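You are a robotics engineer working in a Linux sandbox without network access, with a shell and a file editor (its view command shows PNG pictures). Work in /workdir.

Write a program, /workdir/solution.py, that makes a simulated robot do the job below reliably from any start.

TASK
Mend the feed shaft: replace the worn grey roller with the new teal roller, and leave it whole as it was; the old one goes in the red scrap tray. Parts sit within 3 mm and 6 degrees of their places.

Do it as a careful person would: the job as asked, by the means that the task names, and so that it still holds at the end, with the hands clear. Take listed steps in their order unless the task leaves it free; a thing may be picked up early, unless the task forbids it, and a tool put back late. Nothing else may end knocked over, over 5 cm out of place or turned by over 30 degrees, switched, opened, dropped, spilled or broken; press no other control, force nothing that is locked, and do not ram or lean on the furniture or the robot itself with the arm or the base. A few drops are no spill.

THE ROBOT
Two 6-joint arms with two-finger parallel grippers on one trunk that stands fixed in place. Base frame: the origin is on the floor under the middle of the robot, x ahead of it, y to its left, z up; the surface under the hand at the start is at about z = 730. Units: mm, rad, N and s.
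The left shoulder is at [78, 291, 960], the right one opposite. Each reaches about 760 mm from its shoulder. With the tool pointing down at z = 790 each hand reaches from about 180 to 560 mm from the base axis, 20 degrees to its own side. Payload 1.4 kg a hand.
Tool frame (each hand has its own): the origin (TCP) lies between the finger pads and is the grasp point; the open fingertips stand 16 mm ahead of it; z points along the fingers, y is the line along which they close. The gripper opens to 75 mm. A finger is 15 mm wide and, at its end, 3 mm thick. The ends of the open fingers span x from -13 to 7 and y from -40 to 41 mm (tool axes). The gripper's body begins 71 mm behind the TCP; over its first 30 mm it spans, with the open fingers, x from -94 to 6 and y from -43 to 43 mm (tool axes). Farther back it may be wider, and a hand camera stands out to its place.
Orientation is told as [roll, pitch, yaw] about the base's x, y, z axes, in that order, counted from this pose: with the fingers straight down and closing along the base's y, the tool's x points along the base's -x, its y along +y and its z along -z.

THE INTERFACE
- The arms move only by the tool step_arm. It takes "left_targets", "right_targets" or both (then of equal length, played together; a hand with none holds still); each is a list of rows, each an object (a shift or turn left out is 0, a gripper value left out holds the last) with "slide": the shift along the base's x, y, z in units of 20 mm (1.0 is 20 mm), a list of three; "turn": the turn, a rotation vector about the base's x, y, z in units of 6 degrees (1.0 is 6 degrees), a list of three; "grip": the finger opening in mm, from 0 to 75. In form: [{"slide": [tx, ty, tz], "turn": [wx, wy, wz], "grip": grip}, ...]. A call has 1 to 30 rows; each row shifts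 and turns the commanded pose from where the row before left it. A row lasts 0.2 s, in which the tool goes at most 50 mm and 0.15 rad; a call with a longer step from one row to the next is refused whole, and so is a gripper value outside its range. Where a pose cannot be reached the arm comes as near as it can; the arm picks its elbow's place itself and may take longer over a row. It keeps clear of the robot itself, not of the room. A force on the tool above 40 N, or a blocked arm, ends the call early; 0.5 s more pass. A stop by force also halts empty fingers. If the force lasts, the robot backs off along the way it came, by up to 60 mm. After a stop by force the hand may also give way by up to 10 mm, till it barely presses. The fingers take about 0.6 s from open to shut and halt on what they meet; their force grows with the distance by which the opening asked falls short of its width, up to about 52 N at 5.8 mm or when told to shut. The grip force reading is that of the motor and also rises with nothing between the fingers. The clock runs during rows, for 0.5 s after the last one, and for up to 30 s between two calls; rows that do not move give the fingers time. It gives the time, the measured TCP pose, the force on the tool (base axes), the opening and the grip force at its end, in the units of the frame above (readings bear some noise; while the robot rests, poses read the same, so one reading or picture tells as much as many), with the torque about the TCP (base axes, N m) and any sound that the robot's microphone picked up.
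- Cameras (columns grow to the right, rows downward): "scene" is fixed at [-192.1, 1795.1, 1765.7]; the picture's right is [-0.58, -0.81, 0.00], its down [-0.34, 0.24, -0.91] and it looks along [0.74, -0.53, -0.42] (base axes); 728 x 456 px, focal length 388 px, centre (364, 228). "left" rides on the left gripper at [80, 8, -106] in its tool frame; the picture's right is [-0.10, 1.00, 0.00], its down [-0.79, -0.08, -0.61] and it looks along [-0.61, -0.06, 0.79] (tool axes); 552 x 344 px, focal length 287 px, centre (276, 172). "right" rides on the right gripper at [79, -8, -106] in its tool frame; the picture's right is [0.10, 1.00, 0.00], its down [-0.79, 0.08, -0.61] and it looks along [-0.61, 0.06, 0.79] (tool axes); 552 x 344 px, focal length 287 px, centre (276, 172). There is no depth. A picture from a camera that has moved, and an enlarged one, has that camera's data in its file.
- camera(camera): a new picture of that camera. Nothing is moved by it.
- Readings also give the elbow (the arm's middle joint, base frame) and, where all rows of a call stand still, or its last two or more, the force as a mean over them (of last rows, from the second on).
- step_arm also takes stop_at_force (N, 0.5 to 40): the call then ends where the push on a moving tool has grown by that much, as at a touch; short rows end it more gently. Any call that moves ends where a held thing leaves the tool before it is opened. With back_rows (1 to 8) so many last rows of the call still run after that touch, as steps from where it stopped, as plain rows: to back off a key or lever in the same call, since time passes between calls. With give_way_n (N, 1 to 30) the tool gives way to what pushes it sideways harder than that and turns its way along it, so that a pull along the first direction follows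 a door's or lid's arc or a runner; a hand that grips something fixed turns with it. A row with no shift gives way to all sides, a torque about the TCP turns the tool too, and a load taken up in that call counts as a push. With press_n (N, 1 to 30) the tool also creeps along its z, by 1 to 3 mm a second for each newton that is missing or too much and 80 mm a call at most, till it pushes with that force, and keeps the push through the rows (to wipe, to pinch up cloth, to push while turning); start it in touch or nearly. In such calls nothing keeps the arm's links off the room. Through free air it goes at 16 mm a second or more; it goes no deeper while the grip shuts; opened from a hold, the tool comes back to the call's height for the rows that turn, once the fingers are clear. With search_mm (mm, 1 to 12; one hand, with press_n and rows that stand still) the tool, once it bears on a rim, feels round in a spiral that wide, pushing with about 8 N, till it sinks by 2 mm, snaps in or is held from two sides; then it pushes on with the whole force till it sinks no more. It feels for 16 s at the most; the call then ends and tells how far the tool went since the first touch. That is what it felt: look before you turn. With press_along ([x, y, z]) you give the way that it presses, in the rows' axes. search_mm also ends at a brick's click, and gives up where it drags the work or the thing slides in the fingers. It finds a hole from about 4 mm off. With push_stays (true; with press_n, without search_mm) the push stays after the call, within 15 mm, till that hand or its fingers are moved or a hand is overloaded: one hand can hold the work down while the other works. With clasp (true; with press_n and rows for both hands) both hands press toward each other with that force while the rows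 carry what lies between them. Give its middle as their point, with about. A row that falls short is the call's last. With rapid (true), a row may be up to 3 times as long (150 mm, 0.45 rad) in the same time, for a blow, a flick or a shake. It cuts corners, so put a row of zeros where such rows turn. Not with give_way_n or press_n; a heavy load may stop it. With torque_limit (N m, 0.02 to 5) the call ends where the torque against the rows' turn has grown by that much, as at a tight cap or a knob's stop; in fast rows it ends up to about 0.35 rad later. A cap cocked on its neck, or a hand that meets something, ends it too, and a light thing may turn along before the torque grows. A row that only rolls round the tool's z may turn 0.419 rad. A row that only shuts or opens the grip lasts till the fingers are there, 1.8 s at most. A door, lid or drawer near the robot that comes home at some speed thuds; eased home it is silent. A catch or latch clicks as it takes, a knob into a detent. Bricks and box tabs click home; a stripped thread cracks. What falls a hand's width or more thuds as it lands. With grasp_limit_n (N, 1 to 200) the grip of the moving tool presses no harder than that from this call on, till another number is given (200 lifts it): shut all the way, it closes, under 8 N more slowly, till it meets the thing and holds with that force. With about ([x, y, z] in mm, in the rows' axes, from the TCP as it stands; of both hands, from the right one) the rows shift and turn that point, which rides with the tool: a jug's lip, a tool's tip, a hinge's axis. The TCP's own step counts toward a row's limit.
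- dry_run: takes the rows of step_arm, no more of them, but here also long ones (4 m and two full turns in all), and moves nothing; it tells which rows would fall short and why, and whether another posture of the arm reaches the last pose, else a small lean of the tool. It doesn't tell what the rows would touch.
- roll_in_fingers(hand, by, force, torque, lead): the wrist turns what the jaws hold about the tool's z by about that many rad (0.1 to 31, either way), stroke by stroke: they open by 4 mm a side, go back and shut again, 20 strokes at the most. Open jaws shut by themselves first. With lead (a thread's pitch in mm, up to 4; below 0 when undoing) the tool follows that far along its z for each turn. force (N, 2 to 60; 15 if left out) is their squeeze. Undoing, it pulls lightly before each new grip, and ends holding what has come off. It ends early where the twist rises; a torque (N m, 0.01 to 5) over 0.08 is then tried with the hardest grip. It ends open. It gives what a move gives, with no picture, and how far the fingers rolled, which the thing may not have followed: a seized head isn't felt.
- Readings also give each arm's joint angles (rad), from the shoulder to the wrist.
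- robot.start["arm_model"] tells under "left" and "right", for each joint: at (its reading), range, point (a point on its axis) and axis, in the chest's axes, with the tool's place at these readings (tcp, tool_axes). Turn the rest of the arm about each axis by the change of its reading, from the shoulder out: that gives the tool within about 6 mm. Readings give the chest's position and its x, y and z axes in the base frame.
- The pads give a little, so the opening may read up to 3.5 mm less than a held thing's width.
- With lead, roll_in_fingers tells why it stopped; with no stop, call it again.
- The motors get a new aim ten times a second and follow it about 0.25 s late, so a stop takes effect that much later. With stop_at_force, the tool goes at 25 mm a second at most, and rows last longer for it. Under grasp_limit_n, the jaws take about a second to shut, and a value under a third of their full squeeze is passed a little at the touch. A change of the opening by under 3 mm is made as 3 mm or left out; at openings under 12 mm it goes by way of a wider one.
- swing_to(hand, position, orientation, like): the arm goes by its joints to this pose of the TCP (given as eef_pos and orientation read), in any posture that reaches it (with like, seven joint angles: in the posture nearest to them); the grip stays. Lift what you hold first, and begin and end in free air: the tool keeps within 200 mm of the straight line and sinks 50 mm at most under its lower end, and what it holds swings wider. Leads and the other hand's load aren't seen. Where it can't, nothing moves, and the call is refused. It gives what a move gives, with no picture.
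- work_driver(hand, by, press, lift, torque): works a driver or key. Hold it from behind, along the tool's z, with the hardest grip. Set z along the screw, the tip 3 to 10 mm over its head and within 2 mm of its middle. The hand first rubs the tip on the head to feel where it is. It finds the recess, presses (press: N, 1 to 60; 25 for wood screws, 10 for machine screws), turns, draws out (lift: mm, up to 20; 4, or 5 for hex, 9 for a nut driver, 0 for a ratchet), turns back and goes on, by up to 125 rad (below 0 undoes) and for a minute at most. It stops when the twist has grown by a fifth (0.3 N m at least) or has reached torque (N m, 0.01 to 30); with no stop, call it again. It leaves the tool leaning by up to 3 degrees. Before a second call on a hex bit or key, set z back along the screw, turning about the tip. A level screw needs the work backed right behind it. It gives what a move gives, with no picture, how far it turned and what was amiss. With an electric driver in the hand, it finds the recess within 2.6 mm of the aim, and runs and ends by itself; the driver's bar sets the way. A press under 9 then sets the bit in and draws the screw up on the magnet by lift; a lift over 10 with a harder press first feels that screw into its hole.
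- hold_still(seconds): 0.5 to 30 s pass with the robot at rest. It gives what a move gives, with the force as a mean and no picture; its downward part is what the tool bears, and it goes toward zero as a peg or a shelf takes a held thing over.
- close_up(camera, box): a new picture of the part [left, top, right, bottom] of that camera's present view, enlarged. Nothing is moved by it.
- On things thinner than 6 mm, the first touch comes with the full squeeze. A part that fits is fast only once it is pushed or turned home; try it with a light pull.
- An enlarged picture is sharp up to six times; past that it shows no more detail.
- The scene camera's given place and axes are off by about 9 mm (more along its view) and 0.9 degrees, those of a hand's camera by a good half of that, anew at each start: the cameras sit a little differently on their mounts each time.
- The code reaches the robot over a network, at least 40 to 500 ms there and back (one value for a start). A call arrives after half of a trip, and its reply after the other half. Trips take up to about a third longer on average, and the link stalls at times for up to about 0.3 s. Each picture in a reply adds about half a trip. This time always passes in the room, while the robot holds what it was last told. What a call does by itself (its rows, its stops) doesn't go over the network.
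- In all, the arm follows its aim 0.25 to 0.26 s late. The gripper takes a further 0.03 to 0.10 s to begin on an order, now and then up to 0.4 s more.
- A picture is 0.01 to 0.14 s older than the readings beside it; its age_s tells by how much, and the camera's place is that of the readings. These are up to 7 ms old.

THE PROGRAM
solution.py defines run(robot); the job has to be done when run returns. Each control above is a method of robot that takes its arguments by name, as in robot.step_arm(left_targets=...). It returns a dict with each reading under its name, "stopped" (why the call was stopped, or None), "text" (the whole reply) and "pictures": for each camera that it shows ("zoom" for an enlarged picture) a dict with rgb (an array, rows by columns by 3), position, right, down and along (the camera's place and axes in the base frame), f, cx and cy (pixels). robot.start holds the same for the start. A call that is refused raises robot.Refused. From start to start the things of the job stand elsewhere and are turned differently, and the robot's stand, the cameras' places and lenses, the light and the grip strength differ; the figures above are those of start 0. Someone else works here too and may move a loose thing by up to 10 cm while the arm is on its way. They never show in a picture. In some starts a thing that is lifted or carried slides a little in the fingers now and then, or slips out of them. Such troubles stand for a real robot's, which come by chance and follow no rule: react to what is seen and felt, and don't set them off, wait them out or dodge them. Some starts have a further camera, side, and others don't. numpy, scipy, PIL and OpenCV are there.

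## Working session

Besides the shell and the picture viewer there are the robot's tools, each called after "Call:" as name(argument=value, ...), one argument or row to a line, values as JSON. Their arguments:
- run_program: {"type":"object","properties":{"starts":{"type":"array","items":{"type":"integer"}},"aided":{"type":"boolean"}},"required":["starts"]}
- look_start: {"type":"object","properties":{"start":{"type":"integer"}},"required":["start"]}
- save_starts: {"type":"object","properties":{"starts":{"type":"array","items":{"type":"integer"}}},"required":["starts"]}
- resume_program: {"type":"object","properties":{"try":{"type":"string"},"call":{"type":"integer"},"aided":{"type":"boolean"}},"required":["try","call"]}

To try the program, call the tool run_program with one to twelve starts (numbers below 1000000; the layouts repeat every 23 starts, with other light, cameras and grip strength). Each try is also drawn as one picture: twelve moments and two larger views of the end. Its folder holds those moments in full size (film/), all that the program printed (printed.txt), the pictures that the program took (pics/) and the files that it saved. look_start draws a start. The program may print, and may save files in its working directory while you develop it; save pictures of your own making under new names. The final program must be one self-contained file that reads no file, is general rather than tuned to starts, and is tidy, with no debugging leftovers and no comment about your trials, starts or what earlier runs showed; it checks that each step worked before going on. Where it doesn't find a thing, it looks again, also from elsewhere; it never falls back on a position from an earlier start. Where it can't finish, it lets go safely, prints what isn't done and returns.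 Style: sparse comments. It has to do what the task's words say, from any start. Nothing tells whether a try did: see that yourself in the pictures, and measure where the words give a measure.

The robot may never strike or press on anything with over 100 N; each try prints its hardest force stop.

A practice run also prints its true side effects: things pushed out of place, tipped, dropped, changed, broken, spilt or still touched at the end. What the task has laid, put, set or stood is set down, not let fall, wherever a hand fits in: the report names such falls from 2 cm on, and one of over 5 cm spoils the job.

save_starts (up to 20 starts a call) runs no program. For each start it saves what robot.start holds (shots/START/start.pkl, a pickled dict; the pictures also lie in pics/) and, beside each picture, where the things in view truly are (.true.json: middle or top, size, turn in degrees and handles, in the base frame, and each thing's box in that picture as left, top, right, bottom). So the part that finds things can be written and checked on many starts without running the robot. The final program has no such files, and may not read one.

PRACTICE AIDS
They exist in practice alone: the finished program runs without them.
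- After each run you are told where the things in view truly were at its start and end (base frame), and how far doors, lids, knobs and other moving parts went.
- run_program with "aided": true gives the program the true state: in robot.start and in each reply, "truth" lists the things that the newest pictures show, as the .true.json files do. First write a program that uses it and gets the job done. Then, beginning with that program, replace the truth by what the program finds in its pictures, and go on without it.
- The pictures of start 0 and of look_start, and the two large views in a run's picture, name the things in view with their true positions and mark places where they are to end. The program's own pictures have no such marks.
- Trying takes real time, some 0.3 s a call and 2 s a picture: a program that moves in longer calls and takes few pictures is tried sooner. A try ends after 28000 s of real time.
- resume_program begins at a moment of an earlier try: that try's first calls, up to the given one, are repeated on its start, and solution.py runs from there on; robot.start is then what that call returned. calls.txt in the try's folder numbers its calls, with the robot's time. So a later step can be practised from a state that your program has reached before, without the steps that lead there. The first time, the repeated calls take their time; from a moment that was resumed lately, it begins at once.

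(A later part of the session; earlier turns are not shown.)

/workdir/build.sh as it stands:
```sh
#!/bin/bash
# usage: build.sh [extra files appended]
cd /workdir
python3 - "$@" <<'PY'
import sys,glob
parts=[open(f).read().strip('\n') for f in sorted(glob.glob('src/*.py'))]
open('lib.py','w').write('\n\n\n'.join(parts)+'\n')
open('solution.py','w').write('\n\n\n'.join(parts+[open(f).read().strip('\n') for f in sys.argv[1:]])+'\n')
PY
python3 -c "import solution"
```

```bash
cd /workdir && cat src/e_cell.py src/d_hand.py
```

```text
class Cell:
    """What is known of the table, and the ways to find it out."""

    def __init__(self, robot):
        self.sounds = ["snap"]  # the cap's snaps and pops so far; it starts out fast
        self.hands = self.left, self.right = Hand(robot, "left", self.sounds), Hand(robot, "right", self.sounds)
        self.left.other, self.right.other = self.right, self.left
        self.stand = self.tray = self.table = None
        self.stack = [WORN] + MENDED[1:]
        self.places, self.last_seen = {}, {}
        self.tried, self.avoided = [], []  # places searched in vain, and places where something was in the way
        self.setbacks = 0

    @property
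    def variation(self):
        """From -1 to 1, another after each setback, so that a second look is from elsewhere."""
        return np.sin(2.4 * self.setbacks)

    @property
    def cap_fast(self):
        return self.sounds[-1] == "snap"

    def seat(self, part, height=None):
        return self.stand * Pose(UP * (part.seat if height is None else height))

    def scan(self):
        """Pictures of the whole table, as (hand, shot)."""
        scans = []
        for hand in self.hands:
            side = np.sign(hand.shoulder[1])
            for yaw, pitch in ((15, 3), (25, 28), (-15, 20)):
                place = [290, side * (190 + 50 * self.variation), TABLE + 260]
                hand.travel(Pose(place, attitude(rad(-side * yaw), rad(pitch))))
                scans.append((hand, hand.shoot()))
        return scans

    def past_stand(self, view):
        """The view, told that the stand hides what lies behind it."""
        return view.without(grid((22, 22), (22, 22), (68, 68)) + self.stand.p + 68 * UP)

    def survey(self):
        scans = self.scan()
        middle, reach = np.array([500, 0, TABLE]), (210, 360)
        for place in search([hand.view(shot) for hand, shot in scans], unkeyed(assembly(self.stack)), middle, reach):
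            sightings = self.calibrate(place)
            if sightings:
                break
        else:
            raise Trouble("the feed shaft wasn't found")
        close = [hand.view(shot) for hand, shot, _ in sightings]
        self.turn_stand(close, [hand.drift(shot.q) * shot.read * stand for hand, shot, stand in sightings])
        views = [self.past_stand(hand.view(shot)) for hand, shot in scans]
        self.table = TableMap(views + [self.past_stand(view) for view in close], self.stand)
        self.tray = self.tray_in(views, middle)
        for point in self.candidates(views, NEW)[:1]:
            self.last_seen[NEW] = point

    def calibrate(self, place):
        """Looks at the stand from several sides and calibrates both arms on it."""
        shape, sightings = unkeyed(assembly(self.stack)), []
        for hand in self.hands:
            shots, stand = [], Pose(place)
            for pitch, turn, back, height in ((8, 0, 130, 170), (29, 29, 110, 120), (46, 0, 130, 90),
                                              (29, -29, 110, 120), (29, 0, 90, 130)):
                yaw = hand.yaw_to(stand.p) + rad(turn + 10 * self.variation)
                goal = Pose(stand.p + height * UP - back * heading(yaw), attitude(yaw, rad(pitch)))
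                if not hand.arm.reaches(goal, 0.05):
                    continue
                hand.move(goal) if shots else hand.travel(goal)
                shot = hand.shoot(stand(60 * UP), 210)
                found = track(hand.view(shot), shape, stand, 25 if shots else 55, (30, 30, 0.1, 0.01), 0.06)
                if found:
                    shots.append(shot)
                    stand = found
                elif not shots:
                    break
            if len(shots) < 3:
                return None
            hand.calibrate_mount(shots)
            for shot in shots:
                found = track(hand.view(shot), shape, stand, 25, (30, 30, 0.1, 0.01), 0.06)
                sightings += [(hand, shot, shot.read.inv * found)] if found else []
        place, error = calibrate_joints(self.hands, sightings, place)
        if error > 1.5:
            raise Trouble("the views of the shaft don't agree")
        self.stand = Pose(place)
        return sightings

    def turn_stand(self, views, poses):
        """Finds which way the shaft's flat faces from the flat of the roller on it."""
        shape = assembly(self.stack)
        poses = [Pose(pose.p, swing(UP, pose.axis)) for pose in poses]
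        turn = best_turn(views, [s if s.radius > s.flat > 5 else s._replace(edges="") for s in shape], poses)
        fits = [fit([view], shape, pose.turned(turn), (3, 3, 0.02, 0.2)) for view, pose in zip(views, poses)]
        self.stand = upright(self.stand.p, turn + np.median([wrap(found.pose.yaw - turn) for found in fits]))

    def unknown_ground(self, points):
        """Which points are over something other than table, board or tray that may be tall, being far enough off."""
        far = norm(points[:, :2]) > norm(self.stand.p[:2]) - 20
        return far & self.table.foreign[self.table.index(points)] & ~self.over_tray(points, 40)

    def over_tray(self, points, margin):
        tray = np.inf if self.tray is None else self.tray
        return norm((points - tray)[..., :2]) < 60 + margin

    def clear_above(self, points):
        return not (self.unknown_ground(points) & (points[:, 2] < TABLE + 285)).any()

    def face(self, hand, point, turn=0.0, distance=330):
        """Brings the hand's camera to bear on a point from above, if it can."""
        for away in (distance, 410, 490):
            for pose in hand.viewpoints(point, away, rad(turn + 12 * self.variation)):
                if self.clear_above(pose(gripper_points(75))):
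                    hand.travel(pose)
                    return True
        return False

    def sight_stand(self, hand):
        """Updates the stand's pose from a new picture, which it returns."""
        view = hand.look(self.stand(62 * UP), 175)
        found = track(view, assembly(self.stack), upright([*self.stand.p[:2], TABLE], self.stand.yaw), 10,
                      (5, 3, 0.01, 0.001))
        if not found:
            raise Trouble("the shaft isn't where it was")
        self.stand = found
        if WORN in self.stack and GEAR in self.stack:
            self.stand = found.turned(self.stand_turn(view))
        return view

    def flat_turn(self, view, roller):
        """How far a roller on the shaft is turned from the stand."""
        fits = [fit([view], [roller.body], self.seat(roller).turned(turn), (0.7, 1, 0.001, 0.2))
                for turn in rad([-16, -8, 0, 8, 16])]
        return wrap(max(fits, key=lambda found: found.evidence).pose.yaw - self.stand.yaw)

    def stand_turn(self, view):
        """How far the stand has turned: roughly by the worn roller's flat, finely by the gear's teeth."""
        rough = 0.6 * self.flat_turn(view, WORN)
        gear = fit([view], GEAR.solids[:2], self.seat(GEAR).turned(rough), (0.5, 1, 0.001, 0.001)).pose
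        return rough + tooth_phase(view, gear)

    def seated(self, view, part):
        solids = [solid for solid in part.solids if solid.edges != "o"]
        found = fit([view], solids, hunt(view, solids, self.seat(part), 2), (0.5, 1.5, 0.001, 0.05))
        near = norm(found.pose.p - self.seat(part).p) < 4
        return near and found.quality > 0.4 and colour_share(view, solids, found.pose)[0] > 0.5

    def find_stand(self):
        """Finds the stand again, and whether a missing part has come down its shaft; returns the views of it."""
        hand, shape, old = self.left, unkeyed(assembly(self.stack)), np.r_[self.stand.p[:2], TABLE]
        views, poses = [], []
        for turn in (25, -25):
            self.face(hand, self.stand(70 * UP), turn, 290)
            places = [self.stand.p] if poses else [old] + search([hand.look()], shape, old, (120, 120), 2)
            for place in places:
                view = hand.look(place + 62 * UP, 190)
                found = track(view, shape, upright(place, self.stand.yaw), 12, (10, 2, 0.01, 0.001))
                if found:
                    self.stand, views, poses = found, views + [view], poses + [found]
                    break
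        if not poses:
            raise Trouble("the feed shaft wasn't found again")
        if self.stack and norm(self.stand.p - old) > 8:
            self.turn_stand(views, poses)
        for part in [WORN] + MENDED:
            if self.is_lost(part) and part.seat == MENDED[len(self.stack) % 5].seat and self.seated(views[-1], part):
                self.stack.append(part)
        return views

    def is_lost(self, part):
        return part not in [*self.stack, *self.places, self.left.load, self.right.load]

    @staticmethod
    def tray_in(views, near):
        """The middle of the scrap tray, from the view that shows it most completely."""
        best = (0.35, None)
        for view in views:
            pixels = blob(view, "red", near)
            if pixels is not None:
                points = view.at_height(pixels, TABLE + 20)[:, :2].astype(np.float32)
                centre, sides, _ = cv2.minAreaRect(points)
                misfit = np.abs(np.array(sides) / 128 - 1).max()
                if misfit < best[0]:
                    best = (misfit, np.r_[centre, TABLE + 4])
        return best[1]

    def find_tray(self, hand):
        tray = self.tray
        for _ in range(3):
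            if tray is None:
                tray = self.tray_in([owner.view(shot) for owner, shot in self.scan()], self.stand.p)
            if tray is not None and self.face(hand, tray, distance=380):
                expected, tray = tray, self.tray_in([hand.look()], tray)
                if tray is not None and norm(tray - expected) < 25:
                    self.tray = tray
                    return
        raise Trouble("the scrap tray wasn't found")

    def candidates(self, views, part):
        """Where the part may lie, the likeliest first."""
        cells = (grid((270, 3), (570, 3), (0, 1)) + [470, 0, TABLE]).reshape(181, -1, 3)
        weights = 1.0 * (norm(cells - self.stand.p) > 30)
        weights *= np.min([norm((cells - hand.shoulder)[..., :2]) for hand in self.hands], 0) < 690
        if part.colour not in HUES:
            known = [place(other.corners) for other, place in self.places.items()] + [self.stand(corners_of(STAND))]
            views = [reduce(View.without, known, view) for view in views]
            room, board = self.table.at(cells)
            weights *= np.where(self.over_tray(cells, 55) | (board > -12), 1, np.clip(room / 24, 0.05, 1))
            weights *= np.clip((norm(cells - self.stand.p) - 45) / 25, 0, 1)
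        for point in self.tried:
            weights[norm((cells - point)[..., :2]) < 25] *= 0.3
        if part in self.last_seen:
            weights /= 1 + (norm((cells - self.last_seen[part])[..., :2]) / 200) ** 2
        return likely_places(views, part, cells + (part.middle + 2 * UP), weights)

    def two_views(self, point):
        """Close views of a point from different sides, as (hand, view)."""
        for hand, turn in product(sorted(self.hands, key=lambda hand: norm(hand.shoulder - point)), (-30, 30)):
            if self.face(hand, point, turn):
                view = self.past_stand(hand.look(point, 110))
                if view.shows(point[None])[0]:
                    yield hand, view

    def inspect(self, part, point):
        """Notes the part's pose if two views show it near the point."""
        for _ in range(2):
            views = list(islice(self.two_views(point), 2))
            found = recognise([view for _, view in views], part, point) if len(views) == 2 else None
            if found is None or not -12 < part.foot(found)[2] - TABLE < 26:
                return False
            expected, point = point, found(part.middle)
            if norm(point - expected) < 18:
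                break
        if part is GEAR and stands(found):
            view = views[-1][0].look(point, 50)
            found = track(view, unkeyed(part.solids), found, 5, (3, 1, 0.001, 0.001))
            if not found:
                return False
            found = found.turned(key_turn(view, found))
            found = found.turned(tooth_phase(view, found))
        self.places[part] = found
        return True

    def find(self, part):
        """Looks for a part where it was last seen, then all over the table."""
        if part in self.last_seen and self.inspect(part, self.last_seen[part]):
            return
        views = [self.past_stand(hand.view(shot)) for hand, shot in self.scan()]
        for point in self.candidates(views, part):
            if self.inspect(part, point):
                return self.tried.clear()
            self.tried.append(point)
        raise Trouble(f"the {part.name} wasn't found")

    def lose(self, part, point):
        self.places.pop(part, None)
        self.last_seen[part] = np.r_[point[:2], TABLE + 4] + part.middle
Shot = namedtuple("Shot", "picture camera read q gap beside")


class Hand:
    def __init__(self, robot, side, sounds):
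        start = robot.start
        self.robot, self.side, self.sounds, self.other = robot, side, sounds, None
        self.arm = Arm(start["arm_model"][side], Pose(start["chest position"], np.array(start["chest axes"]).T))
        self.shoulder = self.arm.points[0]
        self.offsets, self.lag, self.mount = np.zeros(6), np.zeros(6), Pose()
        self.white = white_of(start["pictures"][side]["rgb"])
        self.note(start)
        self.command = self.read
        self.whole = self.load = self.seen = self.held = None
        self.blocked = False
        self.home = Pose([260, np.sign(self.shoulder[1]) * 340, TABLE + 230], attitude(0, rad(10)))

    def note(self, reply):
        side = self.side
        turn = Rotation.from_euler("xyz", reply[side + "_orientation"]).as_matrix()
        self.read = Pose(reply[side + "_eef_pos"], turn @ attitude(0, 0))
        self.q = np.array(reply[side + "_joint angles"])[JOINTS]
        self.gap, self.force = reply[side + "_finger_gap"], np.array(reply[side + "_ft_force"])

    def drift(self, q):
        """What takes the tool's pose as read to its pose in the world."""
        return self.arm.forward(q + self.offsets)[0] * self.arm.forward(q)[0].inv

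    @property
    def pose(self):
        return self.drift(self.q) * self.read

    @property
    def lost_load(self):
        return self.load and self.gap < 6

    def yaw_to(self, point):
        return bearing((point - self.shoulder).T)

    def aim(self, goal, push=(0, 0, 0)):
        """The command that holds the tool at goal while it pushes with that force."""
        q = self.q + self.arm.inverse(goal)[0] - self.arm.inverse(self.pose)[0]
        tool, jacobian = self.arm.forward(q)
        bent = self.arm.forward(q + jacobian[:3].T @ push / 1000 / JOINT_STIFFNESS)[0]
        wanted = bent * tool.inv * self.drift(q).inv * goal
        return Pose(wanted.p + self.lag[:3], spin(self.lag[3:]) @ wanted.R)

    def play(self, rows, **options):
        """Runs the rows and tells whether all of them were carried out."""
        for first in range(0, len(rows), 30):
            try:
                reply = self.robot.step_arm(**{self.side + "_targets": rows[first:first + 30]}, **options)
            except self.robot.Refused as refusal:
                self.rebase()
                raise Trouble(f"a move was refused: {refusal}") from None
            self.note(reply)
            self.other.note(reply)
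            self.sounds += [sound for sound in reply.get("heard", "").split(", ") if sound in ("snap", "pop")]
            self.blocked = bool(reply["stopped"])
            done = not self.blocked and "out of reach" not in reply["text"]
            if not done:
                self.rebase()
            if self.lost_load:
                raise Trouble(f"the {self.load.name} slipped out of the {self.side} hand")
            if not done:
                return False
        return True

    def rebase(self):
        self.command = Pose(self.read.p + self.lag[:3], spin(self.lag[3:]) @ self.read.R)

    def move(self, *goals, step=40, push=(0, 0, 0), learn=0.4, rest=1, **options):
        """Goes through the goals by at most step a row; learn is the share of the final miss to allow for later."""
        rows = []
        for goal in goals:
            command = self.aim(goal, push)
            shift, turn = command.p - self.command.p, spin_of(command.R @ self.command.R.T)
            count = int(max(norm(shift) / step, norm(turn) / 0.12)) + 1
            rows += [{"slide": (shift / count / 20).tolist(), "turn": (turn / count / rad(6)).tolist()}] * count
            self.command = command
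        done = self.play(rows + [{}] * rest, **options)
        if done:
            lag = np.r_[self.command.p - self.read.p, spin_of(self.command.R @ self.read.R.T)]
            self.lag += learn * (lag - self.lag)
        return done

    def raised(self, pose, height):
        """The pose lifted to a height, with the fingers leaning out or in as far as the reach demands."""
        hinge = heading(self.yaw_to(pose.p) - np.pi / 2)
        place = pose.p + UP * max(height - pose.p[2], 0)
        poses = [Pose(place, spin(hinge * lean) @ pose.R) for lean in rad([0, 12, -15, 24, -30, 40, -45])]
        return next((pose for pose in poses if self.arm.reaches(pose, 0.06)), poses[0])

    def travel(self, goal, alone=True):
        """Goes up, across above everything on the table, and down to the goal; alone, the other hand makes room."""
        if alone:
            self.other.withdraw()
        for extra in (0, 70):
            here = self.pose
            height = max(TABLE + 185, min(here.p[2], goal.p[2])) + extra
            first, last = self.raised(here, height), self.raised(goal, height)
            route = [first, self.raised(first.toward(last, 0.5), height), last] * (not alike(here, goal, 60, 0.3))
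            if self.move(*route, goal, step=22 if self.load else 40) or alike(self.pose, goal, 15, 0.1):
                return
            if self.blocked:
                break
        self.arm.missed = self.arm.missed[-3:] + [goal]
        raise Trouble(f"the {self.side} hand didn't get where it should")

    def withdraw(self):
        if norm(self.pose.p - self.home.p) > 30:
            self.travel(self.home, alone=False)

    def viewpoints(self, point, distance, turn):
        """Poses from which the camera sees a point clear of the fingers."""
        for share, pitch in product((1, 0.5, 0), rad([15, 25, 5, -5, 35, -15])):
            pose = looking_at(point, distance, self.yaw_to(point) + share * turn, pitch, rad(22))
            if self.arm.reaches(pose):
                yield pose

    def approach(self, goal, back, within=1.4, tries=3):
        """Comes to the goal the same way at each try, so that the joints' friction can be allowed for."""
        for _ in range(tries):
            self.move(goal + back, step=15, learn=0, rest=0)
            self.move(goal, step=4, learn=0.7)
            if norm(self.pose.p - goal.p) < within:
                return

    def feel_down(self, force, depth=0, **options):
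        """Lets the load sink as far as it goes under a light push."""
        self.play([{}] * min(3 + int(depth / 2.5), 30), press_n=force, press_along=[0, 0, -1], **options)
        self.rebase()

    def grip(self, opening):
        self.load = None
        self.play([{"grip": float(opening)}, {}, {}], grasp_limit_n=200)

    def squeeze(self, force):
        self.play([{"grip": 0.0}, {}], grasp_limit_n=force)

    def close_on(self, part, place, width):
        self.grip(0)
        if not min(width, part.body.radius + part.body.flat) - 4.5 < self.gap < max(width, 2 * part.body.radius) + 2:
            self.grip(min(width + 20, 75))
            raise Trouble(f"the fingers missed the {part.name}")
        self.load = part
        self.seen = self.held = part.pinched(self.pose.inv * place, self.gap)

    def carrying(self, place):
        """The tool pose that brings the load to a place."""
        return place * self.held.inv

    def touch_down(self, goal):
        """Lowers the load till it bears on something, and tells how far above the goal that was."""
        for force in (4, 6, 9):
            self.move(goal - 8 * UP, step=2, learn=0, rest=0, stop_at_force=force)
            if self.pose.p[2] - goal.p[2] < 3:
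                break
        return self.pose.p[2] - goal.p[2]

    def slide(self, goal):
        """Moves the load along the shaft, easing it free where it binds."""
        way = unit(goal.p - self.pose.p)
        self.move(goal + way * min(5 - norm(goal.p - self.pose.p), 0), step=3, learn=0, rest=0)
        for attempt in range(6):
            if self.move(goal, step=5, learn=0, stop_at_force=6 + attempt):
                return
            here = goal - way * (norm(goal.p - self.pose.p) + 2)
            self.rock(here, way, rad(3))
        raise Trouble(f"the {self.load.name} sticks on the shaft")

    def rock(self, tool, axis, angle, **options):
        """Turns the load to and fro about its middle."""
        middle = (tool * self.held).p
        turns = [Pose(middle, spin(axis * angle * k)) * Pose(-middle) for k in (0, 1, -1, 0)]
        self.move(*[turn * tool for turn in turns], step=2, learn=0, **options)

    def shoot(self, point=None, span=None):
        """A picture, enlarged to span millimetres from top to bottom round the point if one is given."""
        if point is None:
            self.whole = self.framed(self.robot.camera(camera=self.side)["pictures"][self.side])
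            return self.whole
        whole = self.view(self.whole._replace(read=self.read, q=self.q), bare=True)
        half = whole.size / 2 * np.clip(span / whole.grain(point) / whole.size[1], 1 / 6, 1)
        middle = np.clip(whole.project(point), half, whole.size - half)
        box = np.round(np.r_[middle - half, middle + half]).astype(int).tolist()
        return self.framed(self.robot.close_up(camera=self.side, box=box)["pictures"]["zoom"])

    def framed(self, picture):
        axes = Rotation.from_matrix(np.array([picture[k] for k in ("right", "down", "along")]).T).as_matrix()
        picture = dict(picture, rgb=np.uint8(np.minimum(picture["rgb"] / self.white + 0.5, 255)))
        return Shot(picture, self.read.inv * Pose(picture["position"], axes), self.read, self.q, self.gap,
                    (self.other.read, self.other.q, self.other.gap))

    def view(self, shot, bare=False):
        tool = self.drift(shot.q) * shot.read
        read, q, gap = shot.beside
        blocks = [] if bare else gripper_blocks(tool, shot.gap)[1:] + gripper_blocks(self.other.drift(q) * read, gap)
        return View(shot.picture, tool * self.mount * shot.camera, blocks)

    def look(self, point=None, span=None):
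        return self.view(self.shoot(point, span))

    def calibrate_mount(self, shots):
        """Finds where the camera truly sits from the outline of the fingers."""
        views = [View(shot.picture, shot.camera) for shot in shots]
        shape = partial(finger_outline, shots[0].gap)
        shifts = grid((14, 0.7), (14, 0.7), (18, 2)) @ views[0].camera.R.T
        widest = sorted(views, key=lambda view: view.focal)[:3]
        start = Pose(shifts[sum(match(view, shape, Pose(), shifts) for view in widest).argmax()])
        found = fit(views, shape, start, (5, 5, 0.006, 0.006), (4, 3, 2, 2))
        self.mount = found.pose.inv
        return found.quality


def calibrate_joints(hands, sightings, guess):
    """Finds the joint offsets that make all sightings (hand, shot, stand in tool axes) agree on one upright stand."""
    def misses(x):
        for hand, offsets in zip(hands, x[2:].reshape(-1, 6)):
            hand.offsets = offsets.copy()
        middle = np.r_[x[:2], TABLE + 60]
        seen = [hand.drift(shot.q) * shot.read * stand for hand, shot, stand in sightings]
        return np.concatenate([np.r_[pose(60 * UP) - middle, 150 * pose.axis[:2]] for pose in seen] + [x[2:] / 0.05])

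    start = np.r_[guess[:2], np.zeros(6 * len(hands))]
    best = least_squares(misses, start, loss="soft_l1", f_scale=1.5, x_scale=np.r_[1, 1, [0.003] * 6 * len(hands)]).x
    return np.r_[best[:2], TABLE], np.median(np.abs(misses(best)))
```

```bash
cd /workdir && ./build.sh && wc -l solution.py && awk 'length>120{print FILENAME": "FNR}' solution.py; python3 -m pyflakes solution.py 2>&1 | head; grep -nE "open\(|pickle|truth|debug|TODO|start [0-9]|runs/|print\(" solution.py; python3 - <<'PY'
import ast,collections,re
src=open('/workdir/solution.py').read()
t=ast.parse(src)
names=set()
for n in ast.walk(t):
    if isinstance(n,(ast.FunctionDef,ast.ClassDef)): names.add(n.name)
for n in t.body:
    if isinstance(n,ast.Assign):
        for x in ast.walk(n):
            if isinstance(x,ast.Name) and isinstance(x.ctx,ast.Store): names.add(x.id)
    if isinstance(n,(ast.Import,ast.ImportFrom)):
        for a in n.names: names.add((a.asname or a.name).split('.')[0])
for n in sorted(names):
    c=len(re.findall(r'\b'+re.escape(n)+r'\b',src))
    if c<2: print('unused',n)
PY
grep -n "#" solution.py; sed -n 1,180p solution.py
```

```text
2012 solution.py
python3.13: No module named pyflakes
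1993:                print("Setback:", trouble)
2004:                print("Setback:", trouble)
2012:    print("Not done: " + "; ".join(undone) if undone else "Done: the shaft is mended and the worn roller scrapped.")
unused __add__
unused __call__
unused __mul__
unused __post_init__
unused __sub__
unused run
20:CAMERA, WRIST = np.array([80, 0, -106]), np.array([0, 0, -210])  # in tool axes
22:JOINT_STIFFNESS = np.array([300, 300, 300, 22, 22, 22.0])  # N m / rad
179:# edges, the outlines to rely on: s sides, b bottom, t top, n near rim, c corners of the flat, o mouth of a bore
188:    seat: float  # height of its lower end above the table when on the shaft
189:    hold: float  # height of the fingertips on it
247:TEETH, FIRST_GAP = 32, rad(-1.5)  # the gear's teeth, and where a gap lies from its key
253:# a finger's corners as (x, thickness, z) in tool axes
791:    WOOD = (0.16, -0.27)  # its red and blue against green, relative to the table's
1078:        self.sounds = ["snap"]  # the cap's snaps and pops so far; it starts out fast
1084:        self.tried, self.avoided = [], []  # places searched in vain, and places where something was in the way
1333:OPENING = 20  # how much wider than a part the fingers open
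1335:# the tool's pose in the part's frame, the part's width there, and a penalty for being off square
"""Replace the worn roller of the feed shaft and put the shaft together again.

World frame: the robot's base frame, with each arm's joint errors calibrated out by sight.
A part's frame has its origin at the middle of its lower end, z along its axis and x toward its flat.
"""
from collections import namedtuple
from copy import copy
from dataclasses import dataclass
from functools import cached_property, lru_cache, partial, reduce
from itertools import combinations, islice, product

import cv2
import numpy as np
from scipy.optimize import least_squares
from scipy.spatial import ConvexHull, KDTree
from scipy.spatial.transform import Rotation

TABLE = 730.0
UP = np.array([0.0, 0.0, 1.0])
CAMERA, WRIST = np.array([80, 0, -106]), np.array([0, 0, -210])  # in tool axes
JOINTS = [0, 1, 3, 4, 5, 6]
JOINT_STIFFNESS = np.array([300, 300, 300, 22, 22, 22.0])  # N m / rad
LEAST_ELBOW_BEND = 0.48
rad = np.radians


class Trouble(Exception):
    pass


def norm(v):
    return np.sqrt(np.square(v).sum(-1))


def unit(v):
    return v / np.maximum(norm(v), 1e-9)[..., None]


def wrap(angle):
    return (angle + np.pi) % (2 * np.pi) - np.pi


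def heading(angle):
    return np.array([np.cos(angle), np.sin(angle), 0.0])


def bearing(v):
    return np.arctan2(v[1], v[0])


def spin(vector):
    return cv2.Rodrigues(np.asarray(vector, float))[0]


def spin_of(matrix):
    return Rotation.from_matrix(matrix).as_rotvec()


def swing(a, b):
    """The smallest rotation that takes direction a to direction b."""
    axis = np.cross(a, b)
    return spin(unit(axis) * np.arctan2(norm(axis), a @ b))


def attitude(yaw, pitch, roll=0.0):
    """Tool axes with the fingers leaning from straight down toward yaw, then rolled about themselves."""
    return spin(UP * yaw) @ spin([0, -pitch, 0]) @ np.diag([-1.0, 1, -1]) @ spin(UP * roll)


class Pose:
    def __init__(self, p=(0, 0, 0), R=np.eye(3)):
        self.p, self.R = np.array(p, float), np.array(R, float)

    def __call__(self, points):
        return np.asarray(points, float) @ self.R.T + self.p

    def __mul__(self, other):
        return Pose(self(other.p), self.R @ other.R)

    def __add__(self, shift):
        return Pose(self.p + shift, self.R)

    def __sub__(self, shift):
        return Pose(self.p - shift, self.R)

    @property
    def inv(self):
        return Pose(-self.p @ self.R, self.R.T)

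    @property
    def axis(self):
        return self.R[:, 2]

    @property
    def yaw(self):
        return bearing(swing(self.axis, UP) @ self.R[:, 0])

    def nudged(self, x):
        """Shifted by x[:3] and turned by x[3:], both in its own axes."""
        return self * Pose(x[:3], spin(x[3:]))

    def turned(self, angle):
        return Pose(self.p, self.R @ spin(UP * angle))

    def toward(self, other, share):
        return Pose(self.p + share * (other.p - self.p), spin(share * spin_of(other.R @ self.R.T)) @ self.R)


def alike(a, b, distance, angle):
    return norm(a.p - b.p) < distance and np.trace(a.R.T @ b.R) > 1 + 2 * np.cos(angle)


def upright(p, yaw=0.0):
    return Pose(p, spin(UP * yaw))


def stands(place):
    return place.axis[2] > np.cos(rad(8))


class Arm:
    def __init__(self, model, chest):
        self.at = np.array(model["at"])[JOINTS]
        self.low, self.high = np.array(model["range"])[JOINTS].T
        self.points = chest(model["point"])[JOINTS]
        self.axes = unit(np.array(model["axis"])[JOINTS] @ chest.R.T)
        self.tool = chest * Pose(model["tcp"], Rotation.from_matrix(np.array(model["tool_axes"]).T).as_matrix())
        self.missed = []

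    def chain(self, q):
        """The tool's pose, and the places and directions of the joints' axes."""
        link, points, axes = Pose(), [], []
        for point, axis, angle in zip(self.points, self.axes, q - self.at):
            points.append(link(point))
            axes.append(link.R @ axis)
            turn = spin(axis * angle)
            link = link * Pose(point - turn @ point, turn)
        return link * self.tool, points, axes

    def forward(self, q):
        """The tool's pose and its Jacobian."""
        tool, points, axes = self.chain(q)
        return tool, np.hstack([np.cross(axes, tool.p - points), axes]).T

    def inverse(self, goal):
        """Joint angles for a pose, and by how much they miss it."""
        q = self.at.copy()
        q[0] += self.axes[0][2] * wrap(bearing(goal.p - self.points[0]) - bearing(self.points[3] - self.points[0]))
        q[3:] = 0.7, np.pi / 2, 0
        weight = np.array([1, 1, 1, 200, 200, 200])
        for _ in range(30):
            tool, jacobian = self.forward(q)
            miss = weight * np.r_[goal.p - tool.p, spin_of(goal.R @ tool.R.T)]
            if norm(miss) < 0.02:
                break
            jacobian = jacobian * weight[:, None]
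            step = np.linalg.solve(jacobian.T @ jacobian + 20 * np.eye(6), jacobian.T @ miss)
            q = np.clip(q + step * min(1, 0.5 / np.abs(step).max()), self.low, self.high)
        return q, norm(miss)

    def skeleton(self, goal):
        """Points along the arm's links when the tool is at the goal."""
        joints = [*self.chain(self.inverse(goal)[0])[1], goal(-90 * UP)]
        return np.linspace(joints[:-1], joints[1:], 12).reshape(-1, 3)

    def meets_body(self, goal, margin=0):
        camera, wrist = goal([CAMERA, WRIST])
        return (camera[0] < 205 + margin and camera[2] < 900 + margin or goal.p[0] < 230 + margin and goal.p[2] < 870
                or norm((camera - self.points[0])[:2]) < 115 + margin and camera[2] < 1020 or wrist[0] < 110 + margin)

    def reaches(self, goal, margin=0.1):
        if (self.meets_body(goal, 200 * margin) or norm(goal(WRIST) - self.points[0]) > 560
                or any(alike(goal, pose, 40, 0.25) for pose in self.missed)):
            return False
        q, miss = self.inverse(goal)
        return miss < 1 and min(*(q - self.low), *(self.high - q), q[2] - LEAST_ELBOW_BEND) > margin


# edges, the outlines to rely on: s sides, b bottom, t top, n near rim, c corners of the flat, o mouth of a bore
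Solid = namedtuple("Solid", "radius low high edges colour bevels flat", defaults=(None, (0, 0), np.inf))
```

Call:
run_program(
  starts=[20,21,22,69,70,72,73,75,76,77,78,79],
  aided=false,
)

```text
start 20: the program ran to its end; ended at 712 s after 353 calls; force stops 0; side effects: none; picture: runs/052_start20/film.png
truly, at the start (base frame, mm): feed shaft stand middle [436.0, 214.0, 792.0], turned -95.0 degrees; new teal roller middle [545.0, -151.0, 754.0], turned -41.0 degrees; shaft spacer middle [436.0, 214.0, 798.0], turned -95.0 degrees; feed roller middle [436.0, 214.0, 819.0], turned -95.0 degrees; drive gear middle [436.0, 214.0, 839.0], turned -95.0 degrees; retaining cap middle [436.0, 214.0, 854.0], turned -95.0 degrees; worn grey roller middle [440.0, 214.0, 775.0], turned -95.0 degrees; scrap top [412.0, 361.0, 734.0], turned -86.0 degrees; red scrap tray middle [412.0, 361.0, 746.0], turned -86.0 degrees; roller board middle [460.0, -125.0, 734.0], turned -78.0 degrees
truly, at the end (base frame, mm): feed shaft stand middle [437.0, 214.0, 792.0], turned -93.0 degrees; bronze bush middle [438.0, 214.0, 755.0], turned -93.0 degrees; new teal roller middle [442.0, 213.0, 775.0], turned -93.0 degrees; shaft spacer middle [438.0, 214.0, 798.0], turned -93.0 degrees; feed roller middle [438.0, 213.0, 819.0], turned -136.0 degrees; drive gear middle [437.0, 213.0, 839.0], turned -83.0 degrees; retaining cap middle [437.0, 214.0, 854.0], turned -96.0 degrees; worn grey roller middle [416.0, 362.0, 749.0], turned -69.0 degrees; scrap top [414.0, 361.0, 734.0], turned -87.0 degrees; red scrap tray middle [414.0, 361.0, 746.0], turned -87.0 degrees; roller board middle [460.0, -125.0, 734.0], turned -78.0 degrees
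Setback: the new teal roller isn't where it was
Done: the shaft is mended and the worn roller scrapped.

start 21: the program ran to its end; ended at 499 s after 332 calls; force stops 0; side effects: none; picture: runs/052_start21/film.png
truly, at the start (base frame, mm): feed shaft stand middle [486.0, 103.0, 792.0], turned -87.0 degrees; new teal roller middle [397.0, -107.0, 754.0], turned 5.0 degrees; shaft spacer middle [486.0, 103.0, 798.0], turned -87.0 degrees; feed roller middle [486.0, 103.0, 819.0], turned -87.0 degrees; drive gear middle [486.0, 103.0, 839.0], turned -87.0 degrees; retaining cap middle [486.0, 103.0, 854.0], turned -87.0 degrees; worn grey roller middle [489.0, 103.0, 775.0], turned -87.0 degrees; scrap top [431.0, 275.0, 734.0], turned -111.0 degrees; roller board middle [405.0, -180.0, 734.0], turned -98.0 degrees; red scrap tray middle [431.0, 275.0, 746.0], turned -111.0 degrees; feed shaft leaflet middle [680.0, -51.0, 863.0], turned -100.0 degrees
truly, at the end (base frame, mm): feed shaft stand middle [486.0, 104.0, 792.0], turned -87.0 degrees; bronze bush middle [486.0, 104.0, 755.0], turned -84.0 degrees; new teal roller middle [490.0, 104.0, 775.0], turned -86.0 degrees; shaft spacer middle [486.0, 103.0, 798.0], turned -74.0 degrees; feed roller middle [486.0, 104.0, 819.0], turned -68.0 degrees; drive gear middle [486.0, 103.0, 839.0], turned -86.0 degrees; retaining cap middle [486.0, 104.0, 854.0], turned -81.0 degrees; worn grey roller middle [435.0, 277.0, 749.0], turned -69.0 degrees; scrap top [433.0, 275.0, 734.0], turned -111.0 degrees; red scrap tray middle [433.0, 275.0, 746.0], turned -111.0 degrees; roller board middle [405.0, -180.0, 734.0], turned -98.0 degrees
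Done: the shaft is mended and the worn roller scrapped.

start 22: the program ran to its end; ended at 503 s after 252 calls; force stops 0; side effects: none; picture: runs/052_start22/film.png
truly, at the start (base frame, mm): feed shaft stand middle [409.0, 12.0, 792.0], turned 12.0 degrees; new teal roller middle [679.0, -191.0, 745.0], turned -128.0 degrees; shaft spacer middle [409.0, 12.0, 798.0], turned 12.0 degrees; feed roller middle [409.0, 12.0, 819.0], turned 12.0 degrees; drive gear middle [409.0, 12.0, 839.0], turned 12.0 degrees; retaining cap middle [409.0, 12.0, 854.0], turned 12.0 degrees; worn grey roller middle [408.0, 15.0, 775.0], turned 12.0 degrees; scrap top [278.0, 164.0, 734.0], turned -44.0 degrees; red scrap tray middle [278.0, 164.0, 746.0], turned -44.0 degrees; feed shaft leaflet middle [631.0, 200.0, 863.0], turned -50.0 degrees; roller board middle [594.0, -89.0, 734.0], turned -38.0 degrees
truly, at the end (base frame, mm): feed shaft stand middle [409.0, 12.0, 792.0], turned 12.0 degrees; bronze bush middle [409.0, 12.0, 755.0], turned 15.0 degrees; new teal roller middle [679.0, -191.0, 745.0], turned -128.0 degrees; shaft spacer middle [561.0, -33.0, 747.0], turned 21.0 degrees; feed roller middle [324.0, 54.0, 743.0], turned 18.0 degrees; drive gear middle [366.0, 94.0, 737.0], turned 32.0 degrees; retaining cap middle [425.0, 107.0, 737.0], turned 33.0 degrees; worn grey roller middle [279.0, 171.0, 749.0], turned 1.0 degrees; scrap top [279.0, 163.0, 734.0], turned -44.0 degrees; red scrap tray middle [279.0, 163.0, 746.0], turned -44.0 degrees; feed shaft leaflet middle [631.0, 200.0, 863.0], turned -50.0 degrees
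Setback: the new teal roller is out of reach
Setback: the new teal roller is out of reach
Setback: the new teal roller is out of reach
Setback: the new teal roller is out of reach
Setback: the new teal roller is out of reach
Setback: the new teal roller is out of reach
Setback: the new teal roller is out of reach
Setback: the new teal roller is out of reach
Setback: the new teal roller is out of reach
Setback: the new teal roller is out of reach
Setback: the new teal roller is out of reach
Setback: the new teal roller is out of reach
Not done: the new teal roller isn't on the shaft; the spacer isn't on the shaft; the feed roller isn't on the shaft; the gear isn't on the shaft; the cap isn't on the shaft

start 69: the program ran to its end; ended at 378 s after 296 calls; force stops 1, the hardest at 40 N; side effects: fs stand is still touched; picture: runs/052_start69/film.png
truly, at the start (base frame, mm): feed shaft stand middle [500.0, 103.0, 792.0], turned -129.0 degrees; new teal roller middle [428.0, -133.0, 754.0], turned -110.0 degrees; shaft spacer middle [500.0, 103.0, 798.0], turned -129.0 degrees; feed roller middle [500.0, 103.0, 819.0], turned -129.0 degrees; drive gear middle [500.0, 103.0, 839.0], turned -129.0 degrees; retaining cap middle [500.0, 103.0, 854.0], turned -129.0 degrees; worn grey roller middle [503.0, 101.0, 775.0], turned -129.0 degrees; scrap top [490.0, 319.0, 734.0], turned -73.0 degrees; red scrap tray middle [490.0, 319.0, 746.0], turned -73.0 degrees; roller board middle [407.0, -167.0, 734.0], turned -85.0 degrees; feed shaft leaflet middle [722.0, 88.0, 863.0], turned -94.0 degrees
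truly, at the end (base frame, mm): feed shaft stand middle [254.0, 335.0, 928.0], turned 6.0 degrees; bronze bush middle [227.0, 338.0, 903.0], turned 5.0 degrees; new teal roller middle [428.0, -133.0, 754.0], turned -110.0 degrees; shaft spacer middle [258.0, 335.0, 932.0], turned 21.0 degrees; feed roller middle [436.0, 185.0, 743.0], turned -107.0 degrees; drive gear middle [417.0, 136.0, 737.0], turned -129.0 degrees; retaining cap middle [429.0, 41.0, 737.0], turned -137.0 degrees; worn grey roller middle [242.0, 340.0, 917.0], turned 0.0 degrees; scrap top [488.0, 324.0, 734.0], turned -74.0 degrees; red scrap tray middle [488.0, 324.0, 746.0], turned -74.0 degrees; roller board middle [407.0, -167.0, 734.0], turned -85.0 degrees
Setback: the spacer sticks on the shaft
Setback: the feed shaft wasn't found again
Setback: the feed shaft wasn't found again
Setback: the feed shaft wasn't found again
Setback: the feed shaft wasn't found again
Setback: the feed shaft wasn't found again
Setback: the feed shaft wasn't found again
Setback: the feed shaft wasn't found again
Setback: the feed shaft wasn't found again
Setback: the feed shaft wasn't found again
Setback: the feed shaft wasn't found again
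Setback: the feed shaft wasn't found again
Setback: the left hand didn't get where it should
Setback: something is in the way of the spacer
Setback: something is in the way of the spacer
Not done: the worn roller isn't in the scrap tray; the new teal roller isn't on the shaft; the spacer isn't on the shaft; the feed roller isn't on the shaft; the gear isn't on the shaft; the cap isn't on the shaft

start 70: the program ran to its end; ended at 600 s after 366 calls; force stops 0; side effects: none; picture: runs/052_start70/film.png
truly, at the start (base frame, mm): feed shaft stand middle [480.0, 20.0, 792.0], turned -81.0 degrees; new teal roller middle [491.0, -262.0, 754.0], turned -4.0 degrees; shaft spacer middle [480.0, 20.0, 798.0], turned -81.0 degrees; feed roller middle [480.0, 20.0, 819.0], turned -81.0 degrees; drive gear middle [480.0, 20.0, 839.0], turned -81.0 degrees; retaining cap middle [480.0, 20.0, 854.0], turned -81.0 degrees; worn grey roller middle [484.0, 20.0, 775.0], turned -81.0 degrees; scrap top [521.0, 194.0, 734.0], turned -125.0 degrees; red scrap tray middle [521.0, 194.0, 746.0], turned -125.0 degrees; roller board middle [546.0, -271.0, 734.0], turned -97.0 degrees
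truly, at the end (base frame, mm): feed shaft stand middle [481.0, 20.0, 792.0], turned -81.0 degrees; bronze bush middle [480.0, 20.0, 755.0], turned -80.0 degrees; new teal roller middle [484.0, 20.0, 775.0], turned -80.0 degrees; shaft spacer middle [481.0, 20.0, 798.0], turned -79.0 degrees; feed roller middle [481.0, 20.0, 819.0], turned -79.0 degrees; drive gear middle [481.0, 20.0, 839.0], turned -82.0 degrees; retaining cap middle [481.0, 20.0, 854.0], turned -82.0 degrees; worn grey roller middle [524.0, 197.0, 749.0], turned -80.0 degrees; scrap top [522.0, 194.0, 734.0], turned -125.0 degrees; red scrap tray middle [522.0, 194.0, 746.0], turned -125.0 degrees; roller board middle [546.0, -271.0, 734.0], turned -97.0 degrees
Done: the shaft is mended and the worn roller scrapped.

start 72: the program ran to its end; ended at 678 s after 414 calls; force stops 0; side effects: none; picture: runs/052_start72/film.png
truly, at the start (base frame, mm): feed shaft stand middle [466.0, -89.0, 792.0], turned -143.0 degrees; new teal roller middle [435.0, -288.0, 754.0], turned -26.0 degrees; shaft spacer middle [466.0, -89.0, 798.0], turned -143.0 degrees; feed roller middle [466.0, -89.0, 819.0], turned -143.0 degrees; drive gear middle [466.0, -89.0, 839.0], turned -143.0 degrees; retaining cap middle [466.0, -89.0, 854.0], turned -143.0 degrees; worn grey roller middle [468.0, -92.0, 775.0], turned -143.0 degrees; scrap top [541.0, 163.0, 734.0], turned -92.0 degrees; roller board middle [465.0, -308.0, 734.0], turned -84.0 degrees; red scrap tray middle [541.0, 163.0, 746.0], turned -92.0 degrees
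truly, at the end (base frame, mm): feed shaft stand middle [466.0, -88.0, 792.0], turned -142.0 degrees; bronze bush middle [466.0, -88.0, 755.0], turned -145.0 degrees; new teal roller middle [468.0, -92.0, 775.0], turned -145.0 degrees; shaft spacer middle [466.0, -89.0, 798.0], turned -141.0 degrees; feed roller middle [466.0, -89.0, 819.0], turned -141.0 degrees; drive gear middle [466.0, -89.0, 839.0], turned -142.0 degrees; retaining cap middle [466.0, -88.0, 854.0], turned -142.0 degrees; worn grey roller middle [541.0, 164.0, 749.0], turned -106.0 degrees; scrap top [542.0, 163.0, 734.0], turned -92.0 degrees; roller board middle [465.0, -308.0, 734.0], turned -84.0 degrees; red scrap tray middle [542.0, 163.0, 746.0], turned -92.0 degrees
Setback: the new teal roller isn't where it was
Done: the shaft is mended and the worn roller scrapped.

start 73: the program ran to its end; ended at 607 s after 366 calls; force stops 0; side effects: none; picture: runs/052_start73/film.png
truly, at the start (base frame, mm): feed shaft stand middle [465.0, 207.0, 792.0], turned -98.0 degrees; new teal roller middle [440.0, -126.0, 754.0], turned -48.0 degrees; shaft spacer middle [465.0, 207.0, 798.0], turned -98.0 degrees; feed roller middle [465.0, 207.0, 819.0], turned -98.0 degrees; drive gear middle [465.0, 207.0, 839.0], turned -98.0 degrees; retaining cap middle [465.0, 207.0, 854.0], turned -98.0 degrees; worn grey roller middle [468.0, 207.0, 775.0], turned -98.0 degrees; scrap top [491.0, 363.0, 734.0], turned -97.0 degrees; roller board middle [459.0, -33.0, 734.0], turned -91.0 degrees; red scrap tray middle [491.0, 363.0, 746.0], turned -97.0 degrees
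truly, at the end (base frame, mm): feed shaft stand middle [465.0, 207.0, 792.0], turned -98.0 degrees; bronze bush middle [465.0, 207.0, 755.0], turned -97.0 degrees; new teal roller middle [469.0, 207.0, 775.0], turned -99.0 degrees; shaft spacer middle [465.0, 207.0, 798.0], turned -95.0 degrees; feed roller middle [465.0, 208.0, 819.0], turned -96.0 degrees; drive gear middle [465.0, 207.0, 839.0], turned -98.0 degrees; retaining cap middle [465.0, 207.0, 854.0], turned -96.0 degrees; worn grey roller middle [494.0, 365.0, 749.0], turned -69.0 degrees; scrap top [493.0, 363.0, 734.0], turned -97.0 degrees; red scrap tray middle [493.0, 363.0, 746.0], turned -97.0 degrees; roller board middle [459.0, -33.0, 734.0], turned -91.0 degrees
Done: the shaft is mended and the worn roller scrapped.

start 75: the program ran to its end; ended at 573 s after 328 calls; force stops 0; side effects: none; picture: runs/052_start75/film.png
truly, at the start (base frame, mm): feed shaft stand middle [513.0, 86.0, 792.0], turned -44.0 degrees; new teal roller middle [388.0, -211.0, 754.0], turned -142.0 degrees; shaft spacer middle [513.0, 86.0, 798.0], turned -44.0 degrees; feed roller middle [513.0, 86.0, 819.0], turned -44.0 degrees; drive gear middle [513.0, 86.0, 839.0], turned -44.0 degrees; retaining cap middle [513.0, 86.0, 854.0], turned -44.0 degrees; worn grey roller middle [515.0, 89.0, 775.0], turned -44.0 degrees; scrap top [440.0, 284.0, 734.0], turned -126.0 degrees; red scrap tray middle [440.0, 284.0, 746.0], turned -126.0 degrees; roller board middle [426.0, -188.0, 734.0], turned -72.0 degrees
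truly, at the end (base frame, mm): feed shaft stand middle [513.0, 87.0, 792.0], turned -44.0 degrees; bronze bush middle [513.0, 87.0, 755.0], turned -44.0 degrees; new teal roller middle [516.0, 89.0, 775.0], turned -45.0 degrees; shaft spacer middle [513.0, 87.0, 798.0], turned -40.0 degrees; feed roller middle [513.0, 87.0, 819.0], turned -39.0 degrees; drive gear middle [513.0, 87.0, 839.0], turned -44.0 degrees; retaining cap middle [513.0, 87.0, 854.0], turned -43.0 degrees; worn grey roller middle [441.0, 289.0, 749.0], turned -1.0 degrees; scrap top [441.0, 284.0, 734.0], turned -126.0 degrees; red scrap tray middle [441.0, 284.0, 746.0], turned -126.0 degrees; roller board middle [426.0, -188.0, 734.0], turned -72.0 degrees
Done: the shaft is mended and the worn roller scrapped.

start 76: the program ran to its end; ended at 729 s after 433 calls; force stops 0; side effects: none; picture: runs/052_start76/film.png
truly, at the start (base frame, mm): feed shaft stand middle [526.0, 65.0, 792.0], turned -85.0 degrees; new teal roller middle [446.0, -215.0, 754.0], turned 74.0 degrees; shaft spacer middle [526.0, 65.0, 798.0], turned -85.0 degrees; feed roller middle [526.0, 65.0, 819.0], turned -85.0 degrees; drive gear middle [526.0, 65.0, 839.0], turned -85.0 degrees; retaining cap middle [526.0, 65.0, 854.0], turned -85.0 degrees; worn grey roller middle [530.0, 65.0, 775.0], turned -85.0 degrees; scrap top [453.0, 281.0, 734.0], turned -117.0 degrees; roller board middle [457.0, -127.0, 734.0], turned -93.0 degrees; red scrap tray middle [453.0, 281.0, 746.0], turned -117.0 degrees
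truly, at the end (base frame, mm): feed shaft stand middle [526.0, 65.0, 792.0], turned -85.0 degrees; bronze bush middle [526.0, 65.0, 755.0], turned -84.0 degrees; new teal roller middle [530.0, 65.0, 775.0], turned -84.0 degrees; shaft spacer middle [527.0, 65.0, 798.0], turned -87.0 degrees; feed roller middle [527.0, 65.0, 819.0], turned -81.0 degrees; drive gear middle [526.0, 65.0, 839.0], turned -85.0 degrees; retaining cap middle [526.0, 65.0, 854.0], turned -83.0 degrees; worn grey roller middle [453.0, 283.0, 749.0], turned -69.0 degrees; scrap top [455.0, 281.0, 734.0], turned -117.0 degrees; red scrap tray middle [455.0, 281.0, 746.0], turned -117.0 degrees; roller board middle [457.0, -127.0, 734.0], turned -93.0 degrees
Setback: the new teal roller isn't where it was
Done: the shaft is mended and the worn roller scrapped.

start 77: the program ran to its end; ended at 560 s after 353 calls; force stops 0; side effects: none; picture: runs/052_start77/film.png
truly, at the start (base frame, mm): feed shaft stand middle [479.0, 37.0, 792.0], turned -136.0 degrees; new teal roller middle [434.0, -271.0, 754.0], turned 71.0 degrees; shaft spacer middle [479.0, 37.0, 798.0], turned -136.0 degrees; feed roller middle [479.0, 37.0, 819.0], turned -136.0 degrees; drive gear middle [479.0, 37.0, 839.0], turned -136.0 degrees; retaining cap middle [479.0, 37.0, 854.0], turned -136.0 degrees; worn grey roller middle [481.0, 34.0, 775.0], turned -136.0 degrees; scrap top [546.0, 205.0, 734.0], turned -114.0 degrees; red scrap tray middle [546.0, 205.0, 746.0], turned -114.0 degrees; roller board middle [505.0, -227.0, 734.0], turned -105.0 degrees
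truly, at the end (base frame, mm): feed shaft stand middle [480.0, 37.0, 792.0], turned -135.0 degrees; bronze bush middle [480.0, 38.0, 755.0], turned -134.0 degrees; new teal roller middle [483.0, 34.0, 775.0], turned -136.0 degrees; shaft spacer middle [480.0, 37.0, 798.0], turned -138.0 degrees; feed roller middle [480.0, 37.0, 819.0], turned -135.0 degrees; drive gear middle [480.0, 37.0, 839.0], turned -135.0 degrees; retaining cap middle [480.0, 37.0, 854.0], turned -135.0 degrees; worn grey roller middle [550.0, 206.0, 749.0], turned -100.0 degrees; scrap top [547.0, 205.0, 734.0], turned -114.0 degrees; roller board middle [505.0, -227.0, 734.0], turned -105.0 degrees; red scrap tray middle [547.0, 205.0, 746.0], turned -114.0 degrees
Done: the shaft is mended and the worn roller scrapped.

start 78: the program ran to its end; ended at 688 s after 369 calls; force stops 0; side effects: none; picture: runs/052_start78/film.png
truly, at the start (base frame, mm): feed shaft stand middle [442.0, 64.0, 792.0], turned -77.0 degrees; new teal roller middle [645.0, -123.0, 754.0], turned 156.0 degrees; shaft spacer middle [442.0, 64.0, 798.0], turned -77.0 degrees; feed roller middle [442.0, 64.0, 819.0], turned -77.0 degrees; drive gear middle [442.0, 64.0, 839.0], turned -77.0 degrees; retaining cap middle [442.0, 64.0, 854.0], turned -77.0 degrees; worn grey roller middle [446.0, 65.0, 775.0], turned -77.0 degrees; scrap top [304.0, 193.0, 734.0], turned -33.0 degrees; red scrap tray middle [304.0, 193.0, 746.0], turned -33.0 degrees; feed shaft leaflet middle [709.0, 256.0, 863.0], turned -54.0 degrees; roller board middle [645.0, -31.0, 734.0], turned -53.0 degrees
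truly, at the end (base frame, mm): feed shaft stand middle [443.0, 65.0, 792.0], turned -75.0 degrees; bronze bush middle [443.0, 65.0, 755.0], turned -75.0 degrees; new teal roller middle [447.0, 66.0, 775.0], turned -75.0 degrees; shaft spacer middle [444.0, 65.0, 798.0], turned -75.0 degrees; feed roller middle [443.0, 65.0, 819.0], turned -76.0 degrees; drive gear middle [443.0, 65.0, 839.0], turned -73.0 degrees; retaining cap middle [443.0, 65.0, 854.0], turned -77.0 degrees; worn grey roller middle [312.0, 199.0, 749.0], turned -68.0 degrees; scrap top [304.0, 192.0, 734.0], turned -33.0 degrees; red scrap tray middle [304.0, 192.0, 746.0], turned -33.0 degrees
Done: the shaft is mended and the worn roller scrapped.

start 79: the program ran to its end; ended at 571 s after 348 calls; force stops 0; side effects: none; picture: runs/052_start79/film.png
truly, at the start (base frame, mm): feed shaft stand middle [547.0, 94.0, 792.0], turned -133.0 degrees; new teal roller middle [529.0, -225.0, 754.0], turned -28.0 degrees; shaft spacer middle [547.0, 94.0, 798.0], turned -133.0 degrees; feed roller middle [547.0, 94.0, 819.0], turned -133.0 degrees; drive gear middle [547.0, 94.0, 839.0], turned -133.0 degrees; retaining cap middle [547.0, 94.0, 854.0], turned -133.0 degrees; worn grey roller middle [549.0, 91.0, 775.0], turned -133.0 degrees; scrap top [498.0, 243.0, 734.0], turned -87.0 degrees; roller board middle [509.0, -136.0, 734.0], turned -82.0 degrees; red scrap tray middle [498.0, 243.0, 746.0], turned -87.0 degrees
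truly, at the end (base frame, mm): feed shaft stand middle [547.0, 95.0, 792.0], turned -132.0 degrees; bronze bush middle [547.0, 95.0, 755.0], turned -131.0 degrees; new teal roller middle [550.0, 93.0, 775.0], turned -132.0 degrees; shaft spacer middle [547.0, 95.0, 798.0], turned -137.0 degrees; feed roller middle [547.0, 95.0, 819.0], turned -133.0 degrees; drive gear middle [547.0, 95.0, 839.0], turned -132.0 degrees; retaining cap middle [547.0, 95.0, 854.0], turned -133.0 degrees; worn grey roller middle [502.0, 243.0, 749.0], turned -111.0 degrees; scrap top [499.0, 243.0, 734.0], turned -87.0 degrees; red scrap tray middle [499.0, 243.0, 746.0], turned -87.0 degrees; roller board middle [510.0, -136.0, 734.0], turned -82.0 degrees
Done: the shaft is mended and the worn roller scrapped.
```

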